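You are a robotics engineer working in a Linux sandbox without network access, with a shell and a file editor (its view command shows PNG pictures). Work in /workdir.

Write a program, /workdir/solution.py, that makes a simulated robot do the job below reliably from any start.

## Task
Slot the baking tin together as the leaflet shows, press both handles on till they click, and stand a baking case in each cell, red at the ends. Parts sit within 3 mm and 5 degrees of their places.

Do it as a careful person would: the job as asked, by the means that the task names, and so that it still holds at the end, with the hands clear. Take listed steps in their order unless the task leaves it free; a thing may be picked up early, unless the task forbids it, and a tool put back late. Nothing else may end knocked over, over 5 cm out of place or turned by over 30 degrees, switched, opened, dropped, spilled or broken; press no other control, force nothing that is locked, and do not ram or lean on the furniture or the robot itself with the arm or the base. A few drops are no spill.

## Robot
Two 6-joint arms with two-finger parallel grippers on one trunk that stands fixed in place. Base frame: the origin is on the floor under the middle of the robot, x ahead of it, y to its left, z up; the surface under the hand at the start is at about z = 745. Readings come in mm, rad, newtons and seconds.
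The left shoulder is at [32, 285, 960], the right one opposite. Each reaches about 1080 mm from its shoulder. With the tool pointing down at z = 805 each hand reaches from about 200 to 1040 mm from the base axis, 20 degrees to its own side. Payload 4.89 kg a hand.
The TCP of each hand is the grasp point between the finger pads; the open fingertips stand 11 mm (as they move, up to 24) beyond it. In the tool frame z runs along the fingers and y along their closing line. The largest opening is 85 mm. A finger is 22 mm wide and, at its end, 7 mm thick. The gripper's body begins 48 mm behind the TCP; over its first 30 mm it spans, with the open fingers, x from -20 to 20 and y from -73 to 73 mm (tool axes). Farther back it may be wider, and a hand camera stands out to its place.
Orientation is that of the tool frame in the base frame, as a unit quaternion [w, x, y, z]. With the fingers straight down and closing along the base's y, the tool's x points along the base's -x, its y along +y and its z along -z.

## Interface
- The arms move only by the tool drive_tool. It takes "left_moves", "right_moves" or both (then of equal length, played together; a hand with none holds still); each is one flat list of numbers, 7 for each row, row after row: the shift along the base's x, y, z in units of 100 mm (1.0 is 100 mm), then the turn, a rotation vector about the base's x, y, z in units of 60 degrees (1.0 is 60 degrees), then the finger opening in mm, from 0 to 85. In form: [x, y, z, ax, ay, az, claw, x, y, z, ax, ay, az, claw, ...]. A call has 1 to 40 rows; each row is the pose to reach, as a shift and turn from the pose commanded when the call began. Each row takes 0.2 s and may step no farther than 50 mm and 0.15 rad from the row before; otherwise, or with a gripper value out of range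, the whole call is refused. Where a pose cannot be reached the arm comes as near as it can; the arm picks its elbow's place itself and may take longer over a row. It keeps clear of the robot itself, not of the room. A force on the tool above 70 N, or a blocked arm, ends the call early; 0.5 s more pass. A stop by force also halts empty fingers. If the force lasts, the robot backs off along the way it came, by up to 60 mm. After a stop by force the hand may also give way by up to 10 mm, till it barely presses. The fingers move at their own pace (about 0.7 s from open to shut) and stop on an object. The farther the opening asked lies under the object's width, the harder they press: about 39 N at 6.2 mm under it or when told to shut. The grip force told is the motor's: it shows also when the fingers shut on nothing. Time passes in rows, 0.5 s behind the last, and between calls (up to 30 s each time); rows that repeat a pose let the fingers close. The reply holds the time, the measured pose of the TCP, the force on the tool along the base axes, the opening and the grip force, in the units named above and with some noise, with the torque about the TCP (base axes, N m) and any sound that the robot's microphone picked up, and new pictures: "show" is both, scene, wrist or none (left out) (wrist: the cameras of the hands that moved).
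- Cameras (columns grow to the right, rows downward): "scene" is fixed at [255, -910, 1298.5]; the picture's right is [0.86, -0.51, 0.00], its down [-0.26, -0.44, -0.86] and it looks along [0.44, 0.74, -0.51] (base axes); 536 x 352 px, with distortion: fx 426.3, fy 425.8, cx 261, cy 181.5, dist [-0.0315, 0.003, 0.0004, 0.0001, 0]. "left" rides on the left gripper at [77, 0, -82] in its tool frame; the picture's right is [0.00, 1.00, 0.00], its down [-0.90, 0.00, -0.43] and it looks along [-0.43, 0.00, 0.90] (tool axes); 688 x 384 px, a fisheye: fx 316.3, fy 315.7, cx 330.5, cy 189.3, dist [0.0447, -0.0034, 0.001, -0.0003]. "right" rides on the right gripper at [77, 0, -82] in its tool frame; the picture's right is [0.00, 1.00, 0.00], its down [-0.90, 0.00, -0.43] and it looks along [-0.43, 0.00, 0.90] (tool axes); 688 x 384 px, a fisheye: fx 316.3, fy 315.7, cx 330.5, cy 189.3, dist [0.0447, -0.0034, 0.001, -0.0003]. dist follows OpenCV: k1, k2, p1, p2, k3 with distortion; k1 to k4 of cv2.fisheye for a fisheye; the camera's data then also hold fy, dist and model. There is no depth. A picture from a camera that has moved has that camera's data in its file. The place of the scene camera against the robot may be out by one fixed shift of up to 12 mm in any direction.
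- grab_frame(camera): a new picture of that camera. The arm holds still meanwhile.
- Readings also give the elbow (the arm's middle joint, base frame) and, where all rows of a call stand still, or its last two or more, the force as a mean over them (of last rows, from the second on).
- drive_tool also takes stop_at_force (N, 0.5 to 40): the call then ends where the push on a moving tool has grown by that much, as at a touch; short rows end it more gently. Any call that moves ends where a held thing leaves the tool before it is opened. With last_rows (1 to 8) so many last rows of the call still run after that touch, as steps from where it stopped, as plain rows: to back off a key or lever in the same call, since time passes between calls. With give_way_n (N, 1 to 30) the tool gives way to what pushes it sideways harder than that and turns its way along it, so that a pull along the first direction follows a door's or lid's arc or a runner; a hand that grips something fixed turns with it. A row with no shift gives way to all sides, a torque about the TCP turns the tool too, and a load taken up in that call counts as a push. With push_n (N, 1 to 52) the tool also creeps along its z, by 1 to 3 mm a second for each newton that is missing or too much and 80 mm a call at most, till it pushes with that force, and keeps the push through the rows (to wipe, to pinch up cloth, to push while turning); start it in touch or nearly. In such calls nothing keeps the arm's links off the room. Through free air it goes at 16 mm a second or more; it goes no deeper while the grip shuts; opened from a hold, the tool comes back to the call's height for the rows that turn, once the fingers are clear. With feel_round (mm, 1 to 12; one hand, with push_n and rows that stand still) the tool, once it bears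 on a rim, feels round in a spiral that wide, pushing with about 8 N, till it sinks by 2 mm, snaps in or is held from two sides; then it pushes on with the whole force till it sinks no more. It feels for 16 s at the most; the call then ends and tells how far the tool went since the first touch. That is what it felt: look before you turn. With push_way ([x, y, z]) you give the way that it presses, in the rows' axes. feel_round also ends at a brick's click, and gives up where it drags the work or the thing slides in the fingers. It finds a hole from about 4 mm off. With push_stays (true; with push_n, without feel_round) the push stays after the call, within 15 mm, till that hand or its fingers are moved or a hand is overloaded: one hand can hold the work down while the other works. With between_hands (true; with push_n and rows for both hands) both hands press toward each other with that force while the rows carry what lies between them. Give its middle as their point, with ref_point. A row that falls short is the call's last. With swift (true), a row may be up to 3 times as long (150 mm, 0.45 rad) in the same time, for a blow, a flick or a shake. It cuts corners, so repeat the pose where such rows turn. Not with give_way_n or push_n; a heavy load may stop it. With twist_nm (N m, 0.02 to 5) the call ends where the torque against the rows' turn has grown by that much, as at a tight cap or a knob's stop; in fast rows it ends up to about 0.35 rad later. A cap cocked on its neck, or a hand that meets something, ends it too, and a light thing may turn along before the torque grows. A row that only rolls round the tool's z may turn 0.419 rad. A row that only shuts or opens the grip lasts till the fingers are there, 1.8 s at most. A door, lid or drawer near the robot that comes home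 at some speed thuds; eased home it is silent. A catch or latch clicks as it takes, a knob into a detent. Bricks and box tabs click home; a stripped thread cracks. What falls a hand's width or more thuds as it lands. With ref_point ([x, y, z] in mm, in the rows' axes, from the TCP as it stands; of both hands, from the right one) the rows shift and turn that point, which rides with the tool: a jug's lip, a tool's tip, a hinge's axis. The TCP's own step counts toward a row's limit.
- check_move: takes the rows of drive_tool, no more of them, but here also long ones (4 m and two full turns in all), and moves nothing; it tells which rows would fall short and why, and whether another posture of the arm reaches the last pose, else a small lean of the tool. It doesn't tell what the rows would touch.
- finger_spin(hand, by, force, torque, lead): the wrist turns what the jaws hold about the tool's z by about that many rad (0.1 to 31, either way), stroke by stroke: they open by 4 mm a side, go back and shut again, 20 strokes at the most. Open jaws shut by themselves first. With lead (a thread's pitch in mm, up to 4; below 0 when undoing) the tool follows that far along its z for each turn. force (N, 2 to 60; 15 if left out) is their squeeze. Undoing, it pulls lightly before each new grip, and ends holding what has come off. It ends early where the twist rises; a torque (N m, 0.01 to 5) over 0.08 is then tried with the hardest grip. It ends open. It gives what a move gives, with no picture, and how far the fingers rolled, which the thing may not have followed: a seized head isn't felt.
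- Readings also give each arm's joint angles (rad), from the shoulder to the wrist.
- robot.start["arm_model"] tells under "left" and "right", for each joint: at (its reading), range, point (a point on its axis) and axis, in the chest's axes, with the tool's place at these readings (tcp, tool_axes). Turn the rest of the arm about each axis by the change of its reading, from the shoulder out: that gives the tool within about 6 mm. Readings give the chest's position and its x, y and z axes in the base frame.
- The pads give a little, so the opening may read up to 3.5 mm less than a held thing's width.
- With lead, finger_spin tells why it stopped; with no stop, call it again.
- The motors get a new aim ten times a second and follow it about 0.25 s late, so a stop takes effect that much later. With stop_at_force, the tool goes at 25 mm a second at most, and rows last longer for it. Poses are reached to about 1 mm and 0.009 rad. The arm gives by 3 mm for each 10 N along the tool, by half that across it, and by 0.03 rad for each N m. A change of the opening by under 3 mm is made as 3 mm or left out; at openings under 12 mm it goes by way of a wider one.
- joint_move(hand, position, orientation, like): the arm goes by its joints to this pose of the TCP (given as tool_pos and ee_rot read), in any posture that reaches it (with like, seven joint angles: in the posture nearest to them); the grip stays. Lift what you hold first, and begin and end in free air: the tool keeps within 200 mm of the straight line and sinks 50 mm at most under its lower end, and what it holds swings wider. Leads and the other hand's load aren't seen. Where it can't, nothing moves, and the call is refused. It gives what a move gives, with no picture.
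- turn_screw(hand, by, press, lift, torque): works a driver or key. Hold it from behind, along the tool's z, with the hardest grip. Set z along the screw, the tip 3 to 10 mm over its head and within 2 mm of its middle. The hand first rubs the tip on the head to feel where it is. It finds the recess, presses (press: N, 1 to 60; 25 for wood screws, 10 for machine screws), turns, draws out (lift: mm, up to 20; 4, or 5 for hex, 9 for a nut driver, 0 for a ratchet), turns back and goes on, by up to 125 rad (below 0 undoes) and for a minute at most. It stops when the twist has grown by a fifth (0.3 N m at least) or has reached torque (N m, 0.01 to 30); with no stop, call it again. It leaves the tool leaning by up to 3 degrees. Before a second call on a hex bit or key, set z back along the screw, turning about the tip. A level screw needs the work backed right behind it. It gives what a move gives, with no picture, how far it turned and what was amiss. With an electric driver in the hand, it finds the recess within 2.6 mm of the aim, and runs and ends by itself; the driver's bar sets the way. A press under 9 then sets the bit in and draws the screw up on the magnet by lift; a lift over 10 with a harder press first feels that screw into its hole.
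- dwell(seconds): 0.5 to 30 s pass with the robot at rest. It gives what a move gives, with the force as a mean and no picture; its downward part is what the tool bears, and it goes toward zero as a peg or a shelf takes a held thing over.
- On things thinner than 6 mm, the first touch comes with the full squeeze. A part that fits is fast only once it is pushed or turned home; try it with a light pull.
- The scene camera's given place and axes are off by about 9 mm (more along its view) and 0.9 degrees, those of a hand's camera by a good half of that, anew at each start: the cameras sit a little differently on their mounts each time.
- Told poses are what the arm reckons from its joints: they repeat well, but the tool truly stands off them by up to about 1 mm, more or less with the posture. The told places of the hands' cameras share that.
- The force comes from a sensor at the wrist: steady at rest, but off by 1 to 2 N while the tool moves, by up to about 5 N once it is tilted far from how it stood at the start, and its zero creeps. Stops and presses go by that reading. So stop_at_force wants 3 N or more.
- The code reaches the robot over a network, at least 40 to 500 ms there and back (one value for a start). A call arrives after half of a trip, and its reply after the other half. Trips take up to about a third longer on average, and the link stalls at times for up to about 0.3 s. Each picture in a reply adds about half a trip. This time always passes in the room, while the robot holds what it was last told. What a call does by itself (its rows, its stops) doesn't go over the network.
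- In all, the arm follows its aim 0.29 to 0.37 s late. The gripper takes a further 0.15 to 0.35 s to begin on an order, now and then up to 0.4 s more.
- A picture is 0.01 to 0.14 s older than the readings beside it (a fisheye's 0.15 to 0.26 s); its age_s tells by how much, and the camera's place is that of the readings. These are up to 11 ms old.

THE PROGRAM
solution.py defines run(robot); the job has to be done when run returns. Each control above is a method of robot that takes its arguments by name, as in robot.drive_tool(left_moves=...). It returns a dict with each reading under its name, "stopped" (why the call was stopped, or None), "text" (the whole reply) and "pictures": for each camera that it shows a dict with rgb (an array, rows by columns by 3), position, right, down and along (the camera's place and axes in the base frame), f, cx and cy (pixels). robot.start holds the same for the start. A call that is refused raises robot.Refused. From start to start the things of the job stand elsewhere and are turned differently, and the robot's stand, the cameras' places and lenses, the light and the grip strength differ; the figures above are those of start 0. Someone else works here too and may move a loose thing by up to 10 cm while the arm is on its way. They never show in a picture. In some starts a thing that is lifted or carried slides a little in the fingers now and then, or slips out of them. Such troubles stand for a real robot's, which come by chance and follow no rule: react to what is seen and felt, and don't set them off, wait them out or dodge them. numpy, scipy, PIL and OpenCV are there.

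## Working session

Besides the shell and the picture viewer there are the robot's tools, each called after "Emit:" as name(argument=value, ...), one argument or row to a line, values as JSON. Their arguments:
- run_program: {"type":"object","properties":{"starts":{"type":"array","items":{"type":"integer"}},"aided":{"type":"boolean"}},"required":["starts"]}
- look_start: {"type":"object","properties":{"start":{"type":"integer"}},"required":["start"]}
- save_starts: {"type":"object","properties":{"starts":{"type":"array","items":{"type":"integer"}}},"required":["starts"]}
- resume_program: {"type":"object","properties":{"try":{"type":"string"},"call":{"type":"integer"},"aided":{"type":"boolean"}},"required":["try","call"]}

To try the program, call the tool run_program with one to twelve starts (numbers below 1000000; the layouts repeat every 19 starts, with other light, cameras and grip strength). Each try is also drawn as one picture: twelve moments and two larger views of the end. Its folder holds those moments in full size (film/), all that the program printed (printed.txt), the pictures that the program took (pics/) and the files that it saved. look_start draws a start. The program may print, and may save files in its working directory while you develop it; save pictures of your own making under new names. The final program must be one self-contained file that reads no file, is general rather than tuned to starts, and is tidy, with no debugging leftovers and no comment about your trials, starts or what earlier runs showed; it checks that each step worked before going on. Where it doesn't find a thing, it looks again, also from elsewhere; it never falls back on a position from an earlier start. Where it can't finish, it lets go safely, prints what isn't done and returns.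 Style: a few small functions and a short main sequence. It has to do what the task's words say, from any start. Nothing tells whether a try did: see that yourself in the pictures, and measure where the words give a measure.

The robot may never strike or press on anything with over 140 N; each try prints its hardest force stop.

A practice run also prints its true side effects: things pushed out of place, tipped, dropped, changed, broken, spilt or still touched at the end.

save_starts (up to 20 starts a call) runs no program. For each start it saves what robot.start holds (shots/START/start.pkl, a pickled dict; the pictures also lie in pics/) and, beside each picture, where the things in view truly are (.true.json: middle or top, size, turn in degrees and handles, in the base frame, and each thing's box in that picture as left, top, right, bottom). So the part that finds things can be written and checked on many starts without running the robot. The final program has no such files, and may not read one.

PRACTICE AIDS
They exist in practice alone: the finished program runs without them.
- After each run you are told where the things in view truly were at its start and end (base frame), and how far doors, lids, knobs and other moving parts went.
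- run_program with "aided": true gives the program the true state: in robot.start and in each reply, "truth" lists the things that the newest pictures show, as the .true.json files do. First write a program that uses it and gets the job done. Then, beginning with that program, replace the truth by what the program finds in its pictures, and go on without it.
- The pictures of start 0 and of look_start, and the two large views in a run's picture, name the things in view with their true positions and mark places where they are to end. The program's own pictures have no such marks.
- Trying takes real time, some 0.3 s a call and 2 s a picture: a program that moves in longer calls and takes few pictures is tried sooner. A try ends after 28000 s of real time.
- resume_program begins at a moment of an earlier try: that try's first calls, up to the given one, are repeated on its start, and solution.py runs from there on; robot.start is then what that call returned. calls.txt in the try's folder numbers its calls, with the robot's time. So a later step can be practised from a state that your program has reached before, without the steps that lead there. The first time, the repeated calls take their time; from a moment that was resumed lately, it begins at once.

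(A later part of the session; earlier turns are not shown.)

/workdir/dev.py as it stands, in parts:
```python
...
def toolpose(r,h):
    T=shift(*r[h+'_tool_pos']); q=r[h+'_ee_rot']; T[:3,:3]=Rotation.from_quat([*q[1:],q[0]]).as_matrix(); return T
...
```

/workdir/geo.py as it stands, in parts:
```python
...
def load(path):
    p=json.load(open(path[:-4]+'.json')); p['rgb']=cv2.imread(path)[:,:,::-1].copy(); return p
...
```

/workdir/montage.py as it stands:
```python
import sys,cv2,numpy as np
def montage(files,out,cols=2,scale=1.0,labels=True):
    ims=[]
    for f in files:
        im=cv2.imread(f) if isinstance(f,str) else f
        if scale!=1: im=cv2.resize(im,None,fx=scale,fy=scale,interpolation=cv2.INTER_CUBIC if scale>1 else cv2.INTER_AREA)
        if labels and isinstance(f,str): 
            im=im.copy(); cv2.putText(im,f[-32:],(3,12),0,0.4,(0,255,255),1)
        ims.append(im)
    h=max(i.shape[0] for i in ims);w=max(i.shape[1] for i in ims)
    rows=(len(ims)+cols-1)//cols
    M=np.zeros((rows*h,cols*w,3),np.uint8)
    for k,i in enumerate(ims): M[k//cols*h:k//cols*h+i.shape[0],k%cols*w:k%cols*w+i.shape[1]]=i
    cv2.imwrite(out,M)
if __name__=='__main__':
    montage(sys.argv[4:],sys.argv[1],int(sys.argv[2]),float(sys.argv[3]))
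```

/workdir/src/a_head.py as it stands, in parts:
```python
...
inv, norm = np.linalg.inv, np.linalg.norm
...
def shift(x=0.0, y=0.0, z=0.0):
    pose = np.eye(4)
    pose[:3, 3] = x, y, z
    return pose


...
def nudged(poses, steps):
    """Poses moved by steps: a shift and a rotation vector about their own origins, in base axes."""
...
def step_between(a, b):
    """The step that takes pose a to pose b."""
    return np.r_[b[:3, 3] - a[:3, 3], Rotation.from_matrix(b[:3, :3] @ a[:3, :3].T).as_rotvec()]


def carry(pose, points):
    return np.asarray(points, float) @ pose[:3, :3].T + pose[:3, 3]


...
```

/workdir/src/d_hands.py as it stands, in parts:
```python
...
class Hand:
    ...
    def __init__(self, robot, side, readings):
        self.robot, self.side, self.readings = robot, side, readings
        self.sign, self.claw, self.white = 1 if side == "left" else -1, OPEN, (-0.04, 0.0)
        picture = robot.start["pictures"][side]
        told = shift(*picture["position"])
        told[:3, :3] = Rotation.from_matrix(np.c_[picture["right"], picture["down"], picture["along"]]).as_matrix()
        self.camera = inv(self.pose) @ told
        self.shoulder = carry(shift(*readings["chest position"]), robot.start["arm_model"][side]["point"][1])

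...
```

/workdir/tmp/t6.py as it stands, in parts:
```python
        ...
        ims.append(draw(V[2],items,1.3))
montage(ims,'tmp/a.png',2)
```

Emit:
run_program(
  starts=[1,8],
  aided=true,
)

```text
start 1: the program ran to its end; ended at 465 s after 229 calls; force stops 0; side effects: none; picture: runs/006_start1/film.png
truly, at the start (base frame, mm): tin base middle [563.0, -4.0, 773.0], turned 180.0 degrees; long tin wall middle [594.0, 292.0, 777.0], turned -93.0 degrees; long tin wall middle [672.0, 288.0, 777.0], turned -93.0 degrees; short tin wall middle [400.0, 302.0, 777.0], turned -93.0 degrees; short tin wall middle [478.0, 298.0, 777.0], turned -93.0 degrees; long divider middle [633.0, 290.0, 777.0], turned -93.0 degrees; short divider middle [439.0, 300.0, 777.0], turned -93.0 degrees; short divider middle [516.0, 296.0, 777.0], turned -93.0 degrees; short divider middle [555.0, 294.0, 777.0], turned -93.0 degrees; red baking case middle [410.0, -189.0, 783.0], turned 80.0 degrees; red baking case middle [493.0, -305.0, 783.0], turned -90.0 degrees; cream baking case middle [401.0, -278.0, 783.0], turned -127.0 degrees; cream baking case middle [493.0, -195.0, 783.0], turned -175.0 degrees; cream baking case middle [493.0, -390.0, 783.0], turned -90.0 degrees; cream baking case middle [590.0, -235.0, 783.0], turned -91.0 degrees; red baking case middle [415.0, -390.0, 783.0], turned -93.0 degrees
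truly, at the end (base frame, mm): tin base middle [563.0, -4.0, 773.0], turned 180.0 degrees; long tin wall middle [563.0, -66.0, 771.0], turned 180.0 degrees; long tin wall middle [563.0, 58.0, 771.0], turned 180.0 degrees; short tin wall middle [444.0, -3.0, 771.0], turned -90.0 degrees; short tin wall middle [683.0, -5.0, 771.0], turned -90.0 degrees; long divider middle [563.0, -4.0, 771.0], turned 180.0 degrees; short divider middle [505.0, -4.0, 771.0], turned -90.0 degrees; short divider middle [563.0, -4.0, 771.0], turned -90.0 degrees; short divider middle [621.0, -4.0, 771.0], turned -90.0 degrees; red baking case middle [410.0, -189.0, 783.0], turned 80.0 degrees; red baking case middle [493.0, -305.0, 783.0], turned -90.0 degrees; cream baking case middle [401.0, -278.0, 783.0], turned -127.0 degrees; cream baking case middle [493.0, -195.0, 783.0], turned -175.0 degrees; cream baking case middle [493.0, -390.0, 783.0], turned -90.0 degrees; cream baking case middle [590.0, -235.0, 783.0], turned -91.0 degrees; red baking case middle [415.0, -390.0, 783.0], turned -93.0 degrees
  2.34 -0.    0.   -0.  ] [-0.3, 1.2, 1.1] [-0.21, -0.06, 0.04] stopped in row 40 (left hand): the force on the tool changed by as much as was asked; the commanded pose now lies on the row's line, as far along as the tool got
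long divider [633.0, 290.0, 777.0] -93.0 (633.46 290.06 755.10 | yaw 87.24 lean 0.00) 0.8022370588752163
 down 0.49403622528953645
 gap 2.7 [0.1, 0.2, 0.9] (-0.67 0.01 48.60 | yaw 179.84 lean 179.84)
 lifted 2.7 [0.5, 0.8, -1.3]
 tin (563.99 -4.63 745.48 | yaw -0.23 lean 0.00) 0.5488194874705445
 inserted 3.9463743395228312 [-0.03 -0.5   0.91 -0.   -0.    0.  ] [0.9, 0.9, 2.3] [-0.12, 0.3, 0.02] stopped in row 1 (left hand): the force on the tool changed by as much as was asked; the commanded pose now lies on the row's line, as far along as the tool got
short divider [439.0, 300.0, 777.0] -93.0 (438.76 299.20 755.25 | yaw 87.23 lean 0.00) 0.7390049537698753
 down 0.9002226357191251
 gap 2.7 [1.2, 0.8, 0.0] (-30.28 0.08 48.30 | yaw -179.74 lean 179.35)
 lifted 2.7 [0.6, 1.0, -0.4]
 tin (563.37 -4.08 745.48 | yaw -0.26 lean 0.00) 0.8233654967381094
 inserted 4.0586295823971215 [ 0.74 -0.46  0.96 -0.    0.    0.  ] [1.0, -0.2, 1.3] [-0.03, 0.13, 0.05] stopped in row 1 (left hand): the force on the tool changed by as much as was asked; the commanded pose now lies on the row's line, as far along as the tool got
short divider [516.0, 296.0, 777.0] -93.0 (516.69 295.34 755.10 | yaw 87.17 lean 0.00) 0.743049158408076
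 down 0.28504062952590487
 gap 2.7 [0.7, 0.4, 0.0] (-30.85 -0.22 47.89 | yaw 179.91 lean 179.84)
 lifted 2.7 [0.2, 0.4, -0.9]
 tin (563.43 -3.94 745.48 | yaw -0.30 lean 0.00) 0.7688970492050227
 inserted 3.950237004766346 [ 0.2  -0.48  0.92 -0.   -0.    0.01] [0.5, 1.0, 1.2] [-0.25, 0.08, 0.02] stopped in row 1 (left hand): the force on the tool changed by as much as was asked; the commanded pose now lies on the row's line, as far along as the tool got
short divider [555.0, 294.0, 777.0] -93.0 (555.73 293.60 755.27 | yaw 87.19 lean 0.00) 0.7454763535484165
 down 0.6848306276291138
 gap 2.7 [0.4, 1.0, 0.4] (-31.13 0.04 47.83 | yaw -179.78 lean 179.84)
 lifted 2.7 [1.0, 0.5, -0.2]
 tin (562.71 -3.78 745.48 | yaw -0.14 lean 0.00) 0.7097638176554132
 inserted 4.036052708352756 [ 0.47 -0.45  0.98  0.   -0.    0.  ] [1.7, 0.8, 1.1] [-0.27, 0.22, 0.03] stopped in row 1 (left hand): the force on the tool changed by as much as was asked; the commanded pose now lies on the row's line, as far along as the tool got
calls 229 real 623 cpu 11

start 8: the program ran to its end; ended at 391 s after 191 calls; force stops 0; side effects: none; picture: runs/006_start8/film.png
truly, at the start (base frame, mm): tin base middle [616.0, 1.0, 773.0], turned -91.0 degrees; long tin wall middle [644.0, 300.0, 777.0], turned -89.0 degrees; long tin wall middle [722.0, 302.0, 777.0], turned -89.0 degrees; short tin wall middle [449.0, 296.0, 777.0], turned -89.0 degrees; short tin wall middle [527.0, 297.0, 777.0], turned -89.0 degrees; long divider middle [683.0, 301.0, 777.0], turned -89.0 degrees; short divider middle [488.0, 296.0, 777.0], turned -89.0 degrees; short divider middle [566.0, 298.0, 777.0], turned -89.0 degrees; short divider middle [605.0, 299.0, 777.0], turned -89.0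 degrees; red baking case middle [483.0, -129.0, 767.0], turned 165.0 degrees; red baking case middle [546.0, -287.0, 783.0], turned 77.0 degrees; cream baking case middle [429.0, -304.0, 783.0], turned -64.0 degrees; cream baking case middle [544.0, -215.0, 783.0], turned -93.0 degrees; cream baking case middle [544.0, -385.0, 783.0], turned -90.0 degrees; cream baking case middle [639.0, -202.0, 783.0], turned -136.0 degrees; red baking case middle [466.0, -385.0, 783.0], turned -93.0 degrees
truly, at the end (base frame, mm): tin base middle [616.0, 1.0, 773.0], turned -91.0 degrees; long tin wall middle [554.0, 2.0, 771.0], turned 89.0 degrees; long tin wall middle [678.0, 0.0, 771.0], turned 89.0 degrees; short tin wall middle [619.0, 121.0, 771.0], turned -1.0 degrees; short tin wall middle [615.0, -119.0, 771.0], turned -1.0 degrees; long divider middle [617.0, 1.0, 771.0], turned 89.0 degrees; short divider middle [618.0, 59.0, 771.0], turned -1.0 degrees; short divider middle [566.0, 304.0, 777.0], turned -88.0 degrees; short divider middle [605.0, 299.0, 777.0], turned -89.0 degrees; red baking case middle [483.0, -129.0, 767.0], turned 165.0 degrees; red baking case middle [546.0, -287.0, 783.0], turned 77.0 degrees; cream baking case middle [429.0, -304.0, 783.0], turned -64.0 degrees; cream baking case middle [544.0, -215.0, 783.0], turned -93.0 degrees; cream baking case middle [544.0, -385.0, 783.0], turned -90.0 degrees; cream baking case middle [639.0, -202.0, 783.0], turned -136.0 degrees; red baking case middle [466.0, -385.0, 783.0], turned -93.0 degrees
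26.75 297.15 755.11 | yaw -88.56 lean 0.00) 0.7016088323929466
 down 0.183746193843072
 gap 2.9 [0.2, -0.1, 0.6] (0.41 0.12 47.18 | yaw -179.82 lean 179.64)
 lifted 2.9 [-0.1, -0.4, -0.8]
 tin (616.54 1.98 744.61 | yaw -90.93 lean 0.00) 0.7359591604648482
 inserted 4.425159180817392 [ 0.18 -0.34  1.41 -0.    0.    0.01] [-0.2, 0.0, 1.2] [0.02, -0.07, -0.05] stopped in row 1 (left hand): the force on the tool changed by as much as was asked; the commanded pose now lies on the row's line, as far along as the tool got
long divider [683.0, 301.0, 777.0] -89.0 (682.54 300.69 754.43 | yaw -88.54 lean 0.00) 0.8061537205673519
 down 0.6245163583618056
 gap 2.9 [-0.2, -0.5, 0.1] (-0.01 -0.00 48.57 | yaw -179.84 lean 179.84)
 lifted 2.9 [-0.3, -0.1, -1.7]
 tin (615.33 1.60 744.61 | yaw -90.81 lean 0.00) 0.7499221872820948
 inserted 3.860577206275363 [ 0.23 -0.49  0.82 -0.    0.   -0.  ] [0.2, -0.5, 0.5] [0.08, -0.04, -0.01] stopped in row 1 (left hand): the force on the tool changed by as much as was asked; the commanded pose now lies on the row's line, as far along as the tool got
short divider [488.0, 296.0, 777.0] -89.0 (487.54 297.22 754.32 | yaw -88.58 lean 0.00) 0.7096424931304571
 down 1.01426170422281
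 gap 2.9 [-0.4, -0.6, 0.3] (-31.74 -0.68 47.83 | yaw -179.64 lean 179.59)
 lifted 2.9 [0.1, -0.8, -0.9]
 tin (616.87 0.94 744.61 | yaw -90.88 lean 0.00) 0.8023371612280743
 inserted 20.753702333618474 [-1.18  0.24 17.72 -0.   -0.    0.  ] [-2.4, -1.2, -0.8] [0.07, 0.05, 0.01] stopped in row 30 (left hand): the force on the tool changed by as much as was asked; the commanded pose now lies on the row's line, as far along as the tool got
 inserted 3.683567558244251 [-0.18 -0.66  0.62  0.    0.01 -0.  ] [-7.2, 0.9, 6.9] [0.07, 0.46, -0.04] None
short divider [566.0, 298.0, 777.0] -89.0 (565.69 299.14 754.85 | yaw -88.55 lean 0.00) 0.7187038891808472
 down 0.7846339890255407
 gap 2.9 [-0.1, -0.8, 0.3] (-30.98 0.75 48.57 | yaw -179.83 lean 179.53)
Traceback (most recent call last):
  File "solution.py", line 718, in run
    _run(_Spy(robot))
    ~~~~^^^^^^^^^^^^^
  File "solution.py", line 672, in run
    hand.go(shift(z=70) @ hand.pose, pace=8)
    ~~~~~~~^^^^^^^^^^^^^^^^^^^^^^^^^^^^^^^^^
  File "solution.py", line 551, in go
    raise Trouble(f"the {self.side} hand was stopped: {stopped}")
<run_path>.Trouble: the left hand was stopped: stopped in row 11 (left hand): the held thing left the tool; the commanded pose is now the measured one

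calls 191 real 522 cpu 10
```

View /workdir/runs/006_start1/film.png

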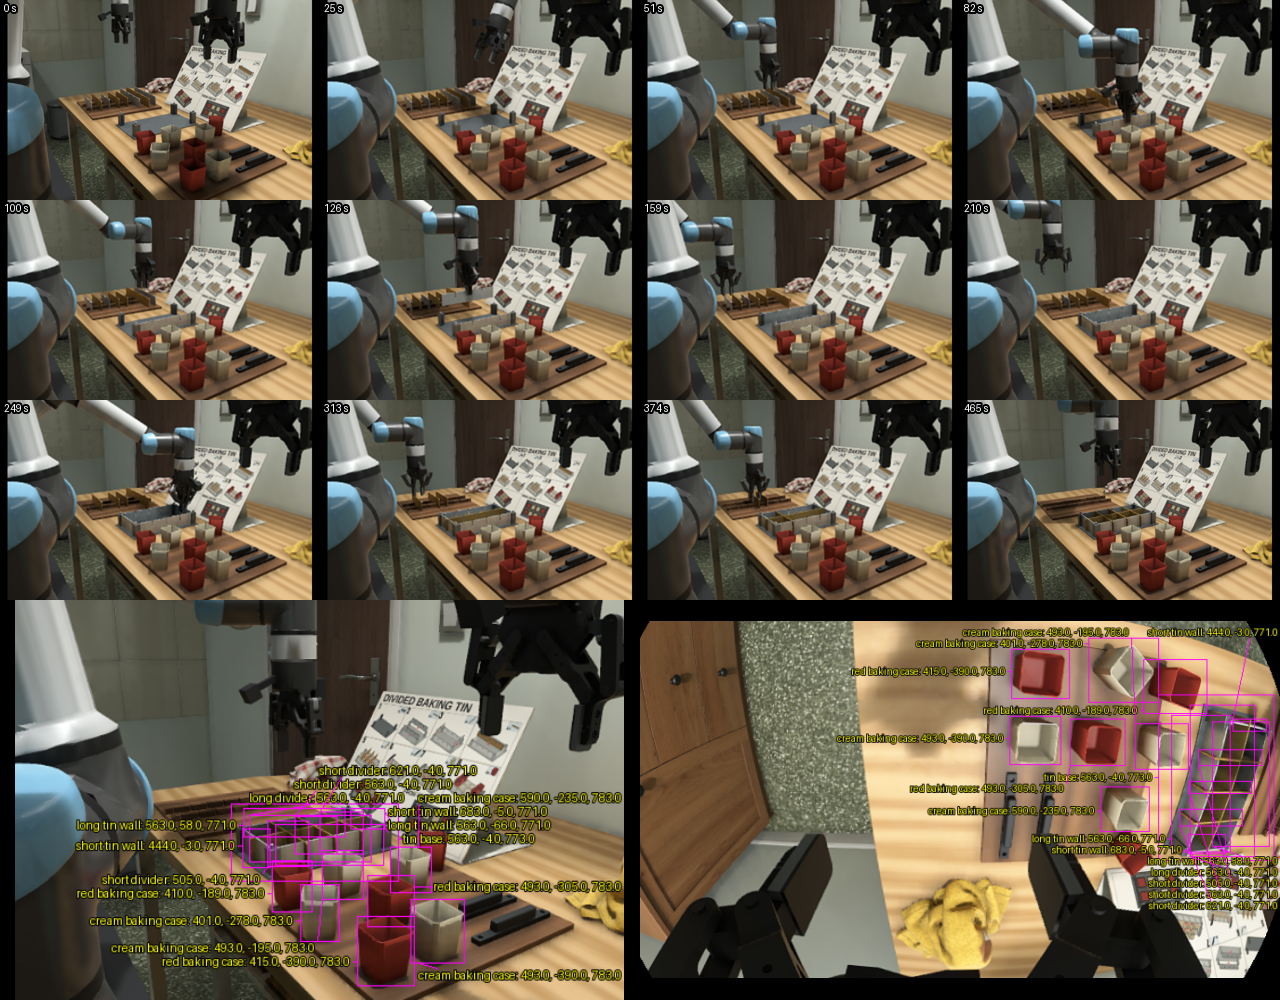

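```bash
cd /workdir; cut -c1-170 runs/006_start8/printed.txt | head -30; cut -c1-170 runs/006_start1/printed.txt | head -27; python3 - <<'E'
exec(open('/workdir/dev.py').read())
L=pickle.load(open('runs/006_start8/log.pkl','rb'))
for i in range(170,len(L)):
    n,kw,r=L[i]
    if n=='drive_tool': print(i,len(kw['left_moves'])//7,r['time'],r['left_tool_pos'],r['left_ee_rot'],r['left_contact_force'],r['left_finger_gap'],r['left_gripper_force'],(r['stopped'] or '')[:60])
    else: print(i,n,list(r.keys()))
print(L[-1][2]['text'])
E
```

```text
0.6700659312302614 (616.39 -0.21 745.94 | yaw -91.11 lean 0.00)
left calibrated [ 0.  0.  0.  0. -0.  0.] 0.09975896805497086 0.699390640966545 (616.10 1.31 744.61 | yaw -90.93 lean 0.00)
long wall [644.0, 300.0, 777.0] -89.0 (643.69 300.22 754.69 | yaw -88.49 lean 0.00) 0.7985472787787604
 down 0.7467946067404811
 gap 2.9 [0.2, -0.3, 0.1] (-0.17 -0.22 48.71 | yaw -179.89 lean 180.00)
 lifted 2.9 [0.2, -0.2, -0.6]
 tin (615.88 1.37 744.61 | yaw -90.90 lean 0.00) 0.823705396377738
 inserted 6.332641108065102 [ 0.73  0.32  3.28  0.    0.   -0.  ] [0.1, -0.3, 0.1] [-0.04, 0.04, 0.0] stopped in row 40 (left hand): the force on the tool changed by as m
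 inserted 6.312657905869442 [ 0.53  0.32  3.28  0.   -0.01 -0.  ] [-0.7, 2.8, 14.1] [0.14, 0.11, 0.01] None
long wall [722.0, 302.0, 777.0] -89.0 (721.72 302.18 754.02 | yaw -88.54 lean 0.00) 0.7813499435395994
 down 0.5284023135774045
 gap 2.9 [0.6, -0.4, 0.5] (-0.25 -0.05 47.78 | yaw -179.84 lean 179.89)
 lifted 2.9 [0.1, -0.1, -1.0]
 tin (615.09 1.30 744.61 | yaw -90.93 lean 0.00) 0.7422908912337018
 inserted 3.7697150989320205 [ 0.61  0.12  0.72 -0.    0.   -0.  ] [1.6, -0.1, 1.7] [0.08, 0.0, -0.03] stopped in row 1 (left hand): the force on the tool changed by as m
short wall [449.0, 296.0, 777.0] -89.0 (448.65 295.14 754.68 | yaw -88.48 lean 0.00) 0.7208787396222104
 down 0.5671356883549346
 gap 2.9 [0.4, 0.1, 0.2] (0.05 0.55 48.53 | yaw 179.94 lean 179.74)
 lifted 2.9 [0.6, -0.3, -0.6]
 tin (616.80 1.23 744.61 | yaw -90.96 lean 0.00) 0.8308103574286106
 inserted 4.109814391162201 [ 0.19  0.55  1.07  0.   -0.   -0.  ] [0.4, 0.5, 0.9] [-0.04, -0.04, 0.04] stopped in row 1 (left hand): the force on the tool changed by as m
short wall [527.0, 297.0, 777.0] -89.0 (526.75 297.15 755.11 | yaw -88.56 lean 0.00) 0.7016088323929466
 down 0.183746193843072
 gap 2.9 [0.2, -0.1, 0.6] (0.41 0.12 47.18 | yaw -179.82 lean 179.64)
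 lifted 2.9 [-0.1, -0.4, -0.8]
 tin (616.54 1.98 744.61 | yaw -90.93 lean 0.00) 0.7359591604648482
 inserted 4.425159180817392 [ 0.18 -0.34  1.41 -0.    0.    0.01] [-0.2, 0.0, 1.2] [0.02, -0.07, -0.05] stopped in row 1 (left hand): the force on the tool changed by as 
long divider [683.0, 301.0, 777.0] -89.0 (682.54 300.69 754.43 | yaw -88.54 lean 0.00) 0.8061537205673519
 down 0.6245163583618056
 gap 2.9 [-0.2, -0.5, 0.1] (-0.01 -0.00 48.57 | yaw -179.84 lean 179.84)
0.6759332828063782 (558.44 -7.55 757.58 | yaw -0.46 lean 0.00)
left calibrated [-0. -0.  0. -0. -0.  0.] 0.11666672685019819 0.7236865524425665 (563.29 -4.83 745.48 | yaw -0.21 lean 0.00)
long wall [594.0, 292.0, 777.0] -93.0 (594.66 291.48 755.18 | yaw 87.12 lean 0.00) 0.780299616457773
 down 0.33639170841722327
 gap 2.7 [-0.1, 0.6, 0.7] (-0.05 -0.13 47.92 | yaw -179.87 lean 179.64)
 lifted 2.7 [0.4, 0.7, -1.8]
 tin (563.64 -4.52 745.48 | yaw -0.21 lean 0.00) 0.7819807746231343
 inserted 3.8217799316063 [ 0.36 -0.23  0.8  -0.   -0.01 -0.  ] [0.4, 0.1, 0.3] [-0.02, -0.03, 0.02] stopped in row 1 (left hand): the force on the tool changed by as muc
long wall [672.0, 288.0, 777.0] -93.0 (672.69 287.39 756.01 | yaw 87.18 lean 0.00) 0.7345351725833366
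 down 0.5904911153183315
 gap 2.7 [1.1, 0.4, 1.1] (-0.17 -0.57 48.60 | yaw -179.61 lean 179.35)
 lifted 2.7 [0.2, 0.7, -1.4]
 tin (563.83 -5.25 745.48 | yaw -0.12 lean 0.00) 0.671952251429807
 inserted 4.326466181333789 [ 0.16 -0.11  1.32 -0.   -0.    0.  ] [0.4, 1.0, 0.5] [-0.05, -0.08, -0.07] stopped in row 40 (left hand): the force on the tool changed by as
short wall [400.0, 302.0, 777.0] -93.0 (399.87 301.33 755.55 | yaw 87.21 lean 0.00) 0.7597228309052002
 down 0.48246260557788895
 gap 2.7 [0.0, 0.5, -0.1] (-0.23 0.60 47.85 | yaw -179.96 lean 179.77)
 lifted 2.7 [0.7, 0.7, -0.8]
 tin (563.28 -4.20 745.48 | yaw -0.22 lean 0.00) 0.8061545021133083
 inserted 4.392387272019982 [-0.42 -0.27  1.36  0.   -0.    0.  ] [0.7, 0.7, 0.9] [-0.22, 0.09, 0.03] stopped in row 40 (left hand): the force on the tool changed by as m
short wall [478.0, 298.0, 777.0] -93.0 (477.69 297.17 756.32 | yaw 87.11 lean 0.00) 0.7081665021396368
 down 0.5143217604627601
 gap 2.7 [0.2, 0.5, 0.6] (0.95 0.29 47.28 | yaw 179.89 lean 179.84)
 lifted 2.7 [0.9, 0.2, -0.7]
 tin (563.00 -4.38 745.48 | yaw -0.14 lean 0.00) 0.6971203554071943
 inserted 5.348178061570832 [ 0.14 -0.28  2.34 -0.    0.   -0.  ] [-0.3, 1.2, 1.1] [-0.21, -0.06, 0.04] stopped in row 40 (left hand): the force on the tool changed by as
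long divider [633.0, 290.0, 777.0] -93.0 (633.46 290.06 755.10 | yaw 87.24 lean 0.00) 0.8022370588752163
170 5 347.5 [585.9, 59.9, 871.4] [0.005, 0.004, 1.0, 0.003] [-0.2, -1.1, -0.5] 2.9 31.8 
171 4 349.1 [586.1, 59.7, 853.3] [-0.002, 0.004, 1.0, 0.004] [0.1, -0.6, 0.3] 2.9 32.2 
172 grab_frame ['stopped', 'text', 'taken', 'truth', 'pictures']
173 40 356.1 [584.9, 59.8, 813.2] [0.0, 0.004, 1.0, 0.003] [-2.4, -1.2, -0.8] 2.9 31.8 stopped in row 30 (left hand): the force on the tool changed
174 14 359.7 [585.9, 58.9, 796.1] [-0.008, 0.006, 1.0, 0.004] [-7.2, 0.9, 6.9] 2.9 31.7 
175 4 362.1 [585.9, 58.9, 796.0] [-0.008, 0.006, 1.0, 0.004] [-0.1, -0.3, 0.6] 15.8 0.1 
176 10 364.9 [587.5, 60.4, 867.3] [0.002, 0.006, 1.0, 0.005] [-0.2, -0.9, 0.0] 15.8 0.0 
177 16 369.0 [514.0, 317.6, 913.6] [0.001, 0.7, 0.715, -0.003] [-0.4, -1.0, -0.3] 85.3 0.1 
178 grab_frame ['stopped', 'text', 'taken', 'truth', 'pictures']
179 7 371.5 [613.9, 318.8, 912.6] [0.001, 0.7, 0.714, 0.0] [-0.4, -0.5, 0.4] 85.3 0.1 
180 grab_frame ['stopped', 'text', 'taken', 'truth', 'pictures']
181 6 374.8 [564.6, 330.3, 838.4] [0.001, 0.7, 0.714, 0.0] [0.0, -0.4, 0.4] 24.1 0.1 
182 3 376.1 [564.9, 330.2, 837.1] [0.001, 0.697, 0.717, 0.001] [-0.2, -0.6, 0.5] 24.1 0.0 
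183 3 377.5 [564.8, 330.1, 838.3] [0.001, 0.697, 0.717, 0.001] [-0.1, -0.8, 0.4] 24.1 0.1 
184 9 380.1 [565.3, 329.5, 803.1] [-0.005, 0.7, 0.714, -0.002] [-0.2, -0.5, 0.8] 24.1 0.1 
185 3 381.5 [564.3, 330.6, 803.1] [0.001, 0.697, 0.717, 0.001] [-0.5, -0.9, 0.3] 24.1 0.1 
186 3 382.9 [565.8, 330.1, 802.0] [0.001, 0.697, 0.717, 0.001] [-0.3, -0.5, 0.5] 24.1 0.1 
187 3 384.3 [564.9, 329.6, 803.2] [0.001, 0.7, 0.714, 0.001] [-0.3, -0.6, 0.0] 24.1 0.0 
188 3 385.7 [564.4, 330.3, 803.3] [-0.001, 0.697, 0.717, -0.004] [-0.6, -1.0, 0.1] 24.1 0.1 
189 4 387.9 [564.4, 330.3, 803.3] [-0.001, 0.697, 0.717, -0.004] [-0.1, -0.8, 0.3] 2.9 31.3 
190 grab_frame ['stopped', 'text', 'taken', 'truth', 'pictures']
191 11 391.0 [564.6, 330.5, 873.3] [-0.001, 0.697, 0.717, -0.004] [0.1, -0.9, -0.1] 0.0 28.4 stopped in row 11 (left hand): the held thing left the tool;
time: 391.0
left_tool_pos: [564.6, 330.5, 873.3]
left_ee_rot: [-0.001, 0.697, 0.717, -0.004]
left_contact_force: [0.1, -0.9, -0.1]
left_mean force: [-0.26, -0.75, -0.47]
left_wrist_torque: [0.13, 0.0, 0.01]
left_finger_gap: 0.0
left_gripper_force: 28.4
left_joint angles: [-0.091, 0.237, 0.0, 2.049, 2.279, 1.567, -1.634]
left_elbow: [160.1, 421.9, 1373.0]
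right_tool_pos: [479.7, -499.9, 1040.1]
right_ee_rot: [0.0, 0.0, 1.0, 0.0]
right_contact_force: [-0.7, -0.5, -0.1]
right_mean force: [-0.8, -0.33, -0.14]
right_wrist_torque: [0.05, -0.1, 0.01]
right_finger_gap: 85.3
right_gripper_force: 0.1
right_joint angles: [-0.506, -0.175, 0.0, 1.993, 1.819, 1.571, -0.508]
right_elbow: [-0.9, -378.0, 1378.7]
left joints allow a turn about the tool's z of: [1.396, -4.538]
chest position: [0.1, 0.0, 960.1]
chest axes: [[1.0, 0.0, 0.0], [0.0, 1.0, 0.0], [0.0, 0.0, 1.0]]
stopped in row 11 (left hand): the held thing left the tool; the commanded pose is now the measured one
```

```bash
cd /workdir; cat >> dev.py <<'E'
def readlog(d): return pickle.load(open(f'/workdir/runs/{d}/log.pkl','rb'))
def pics(L):
    "list of (call index, side, picture, last reading)"
    out=[]; last=L[0][2]
    for i,(n,kw,r) in enumerate(L):
        if 'left_tool_pos' in r: last=r
        if i: out+=[(i,h,p,last) for h,p in (r.get('pictures') or {}).items()]
    return out
E
python3 - <<'E'
exec(open('/workdir/dev.py').read())
L=readlog('006_start8'); ims=[]
for i,h,p,r in pics(L):
    if r['left_finger_gap']<5:
        T=toolpose(r,'left'); tr=L[i][2]['truth']
        t=min(tr,key=lambda t:norm(np.array(t['centre'])-carry(T,[0,0,26]))+(1000 if 'base' in t['name'] else 0))
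        print(i,t['name'],carry(inv(T),t['centre']),t['yaw'],t['tilt'],np.diff(t['foot_top_z']))
        if len(ims)<4 or 160<i: ims.append(p['rgb'][:,:,::-1].copy())
montage(ims,'tmp/a.png',3,.9)
# servo errors
L=readlog('006_start1'); am=L[0][2]['arm_model']['left']
def fk(q):
    T=np.eye(4)
    for a,at,pt,ax in zip(q,am['at'],am['point'],am['axis']):
        if norm(ax)==0: continue
        R=np.eye(4); R[:3,:3]=Rotation.from_rotvec(np.array(ax)/norm(ax)*(a-at)).as_matrix()
        T=T@shift(*pt)@R@shift(*(-np.array(pt)))
    E=shift(*am['tcp']); E[:3,:3]=np.array(am['tool_axes']).T
    return T@E
J6=[0,1,3,4,5,6]
cmd=toolpose(L[0][2],'left'); q0=np.array(L[0][2]['left_joint angles'])
for i,(n,kw,r) in enumerate(L[:48]):
    if 'left_moves' not in kw: continue
    row=np.array(kw['left_moves'][-7:-1])*np.repeat((100,np.pi/3),3); cmd=nudged(cmd,row)
    if r['stopped'] or 'reach' in r['text']: print(i,'stop'); break
    q=np.array(r['left_joint angles']); J=np.array([step_between(fk(q),fk(q+1e-4*np.eye(7)[k]))/1e-4 for k in J6]).T
    e=step_between(cmd,toolpose(r,'left')); 
    print(i,'err',(e*[1,1,1,1e3,1e3,1e3]).round(1),'joint err',(np.linalg.solve(J,e)*1e3).round(1),'moved',((q-q0)[J6]*1e3).round())
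    q0=q
E
```

```text
29 long tin wall [-0.4   0.09 26.4 ] -88.0 0 [44.]
31 long tin wall [-0.3   0.09 26.6 ] -88.0 0 [44.]
33 long tin wall [ 0.04  0.26 26.8 ] 89.0 0 [45.]
37 long tin wall [ 0.04 -0.34 28.3 ] 89.0 0 [44.]
55 long tin wall [-0.47  0.25 24.8 ] -88.0 0 [44.]
57 long tin wall [-0.46 -0.35 25.3 ] -88.0 0 [44.]
59 long tin wall [-0.09  0.24 25.4 ] 89.0 0 [45.]
62 long tin wall [ 0.17  0.29 24.7 ] 89.0 0 [45.]
80 short tin wall [ 0.96  0.01 26.2 ] -89.0 0 [44.]
82 short tin wall [ 0.97 -0.29 26.4 ] -89.0 0 [44.]
84 short tin wall [ 0.19 -0.55 26.2 ] -1.0 0 [44.]
90 short tin wall [ 0.13 -0.56 25.9 ] -1.0 1 [45.]
110 short tin wall [ 0.13  0.43 25.3 ] -88.0 0 [44.]
112 short tin wall [ 0.73  0.35 24.9 ] -88.0 0 [44.]
114 short tin wall [ 0.01  0.35 25.6 ] -1.0 0 [44.]
117 short tin wall [ 0.4   0.14 25.  ] -1.0 0 [44.]
137 long divider [ 0.31 -0.46 26.  ] -88.0 0 [44.]
139 long divider [ 0.19  0.43 25.7 ] -88.0 0 [44.]
141 long divider [ 0.66 -0.45 26.4 ] 89.0 0 [45.]
145 long divider [ 0.67 -0.46 26.2 ] 89.0 0 [45.]
165 short divider [-31.95  -0.07  25.16] -88.0 0 [44.]
167 short divider [-32.05  -0.08  25.36] -88.0 0 [44.]
169 short divider [-32.3    0.11  25.04] 0.0 0 [44.]
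172 short divider [-32.     0.35  25.17] 0.0 0 [44.]
190 short divider [-32.19  -0.13  26.44] -88.0 0 [44.]
2 err [-0.2 -0.6 -0.2  4.2  1.1  1.5] joint err [2.8 0.4 0.1 0.1 3.1 5.3] moved [-195.   23.  -46. -279.   61. -189.]
4 err [-0.3 -0.1  0.3  0.   2.1 -0. ] joint err [ 0.2  0.5 -1.7 -3.3 -0.3  0.1] moved [336.  84. -97. -18. -94. 323.]
6 err [-0.   0.4  0.1 -2.3 -3.5 -1.6] joint err [-1.1 -3.   4.7  5.2 -1.3 -3.4] moved [-141.  452. -627. -293.   42. -134.]
8 err [-0.1  0.2  0.1 -3.7 -2.4  3. ] joint err [-0.6 -1.6  3.3  5.4 -0.9  2.7] moved [ 682. -381.  899. 1103.  150.  668.]
10 err [ 0.   0.4  0.3 -4.2  1.3  1.3] joint err [-2.2 -1.7  2.3  1.5 -4.4 -0.8] moved [-146.  220. -402. -360. -248. 1260.]
12 err [-0.1  0.2 -0.4 -1.4  1.3 -0.5] joint err [-0.6  0.   1.1  0.3 -1.2 -1.8] moved [  -98.   237.  -534.  -724.   -80. -1527.]
14 err [-0.3  0.1  0.3  0.8 -2.1  1.6] joint err [ 0.7 -1.3  1.6  1.7  1.6  2.3] moved [   75.  -274.   566.   641.   241. -1281.]
16 err [-0.1  0.2 -0.   1.  -2.2 -3.9] joint err [ 0.1 -1.1  2.3  3.3  1.1 -3.9] moved [-450.  -59.  187.  181.  -68. 2454.]
18 err [-0.3  0.  -0.2 -0.2  4.9 -2.5] joint err [-0.3  1.3 -2.6 -6.2 -0.4 -2.7] moved [  -5. -209.  270.   53.   -4.    4.]
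20 err [ 0.  -0.3  0.1  1.1  0.7 -0.3] joint err [ 1.1  0.4 -1.  -1.3  1.1  0.9] moved [-46. 225. -21. 212.   4. -46.]
21 err [ 0.3 -0.7  0.4  2.4 -3.6  1.9] joint err [ 2.4 -0.6  0.8  3.9  2.4  4.4] moved [0. 0. 0. 0. 0. 0.]
22 err [-0.   0.2 -0.2 -3.1 -0.6  4.1] joint err [-1.8 -0.3  1.3  1.7 -3.2  2.3] moved [-5.  0.  0. -3. -7. -7.]
23 err [ 0.  -0.2  0.  -0.3  2.1 -2.2] joint err [ 0.2  0.6 -1.8 -3.3 -0.2 -1.9] moved [ 5.  2. -3. -5.  8.  0.]
24 err [ 0.5  0.5  0.1 -0.3 -0.7  0. ] joint err [-1.2  0.1 -0.5  0.4 -0.3 -1.1] moved [-3. -2.  3.  7. -3.  4.]
25 err [ 0.5  0.4 -0.1 -0.4 -3.6  2.2] joint err [-0.9  0.2  1.6  5.4 -0.4  1.3] moved [ 2. 66. 25. 90.  0.  1.]
26 err [ 0.7  0.3 -0.2 -0.5 -6.4  4.4] joint err [-0.8  0.   3.3  9.7 -0.5  3.7] moved [0. 0. 0. 0. 0. 0.]
27 err [ 0.7  0.2 -0.2  2.6  2.   4.4] joint err [ 0.8  2.1 -3.6 -3.5  2.6  5.3] moved [  1.   2.  -7. -12.   5.   2.]
29 err [-0.2  0.7 -0.   2.6  2.   4.4] joint err [-0.1  0.2 -0.8 -2.7  2.6  4.3] moved [   0. -126.  -53. -180.    0.    0.]
31 err [ 0.5  0.4 -0.4  0.4  0.2  3.9] joint err [-0.8  0.7 -0.2  0.1  0.2  3.1] moved [ 629.  234. -357. -118.   -2. -895.]
33 err [-0.3  0.1  0.4 -1.3  2.9  3.4] joint err [-0.9 -0.7 -0.5 -3.  -2.7  2.5] moved [ -42.   68. -119.  -51.    0.  -42.]
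34 err [ 0.1  0.2  0.4  3.  -0.4  2.9] joint err [ 0.6  0.1 -1.7 -3.   2.7  3.5] moved [ 1. 25. 10. 35.  9.  2.]
35 err [ 0.1 -0.3  0.3  1.3  2.3  2.3] joint err [ 0.2  1.2 -3.9 -5.3 -0.2  2.5] moved [-1.  0.  2.  0. -9. -2.]
36 err [-0.2  0.3  0.  -0.5  5.   1.8] joint err [-1.4  0.3 -1.8 -5.4 -3.1  0.4] moved [-2. -4.  4.  4.  0. -2.]
37 err [-0.1  0.2  0.2  3.8  3.7  1.3] joint err [ 0.3  1.3 -4.3 -8.3  1.2  1.5] moved [ 5.  4. -6. -4.  9.  5.]
39 err [ 0.2 -0.   2.5 -0.  -1.6 -1.3] joint err [ 0.2 -3.7 -0.7 -3.1  0.8 -1.1] moved [ -3.  75.  44. 126.  -7.  -5.]
40 stop
```

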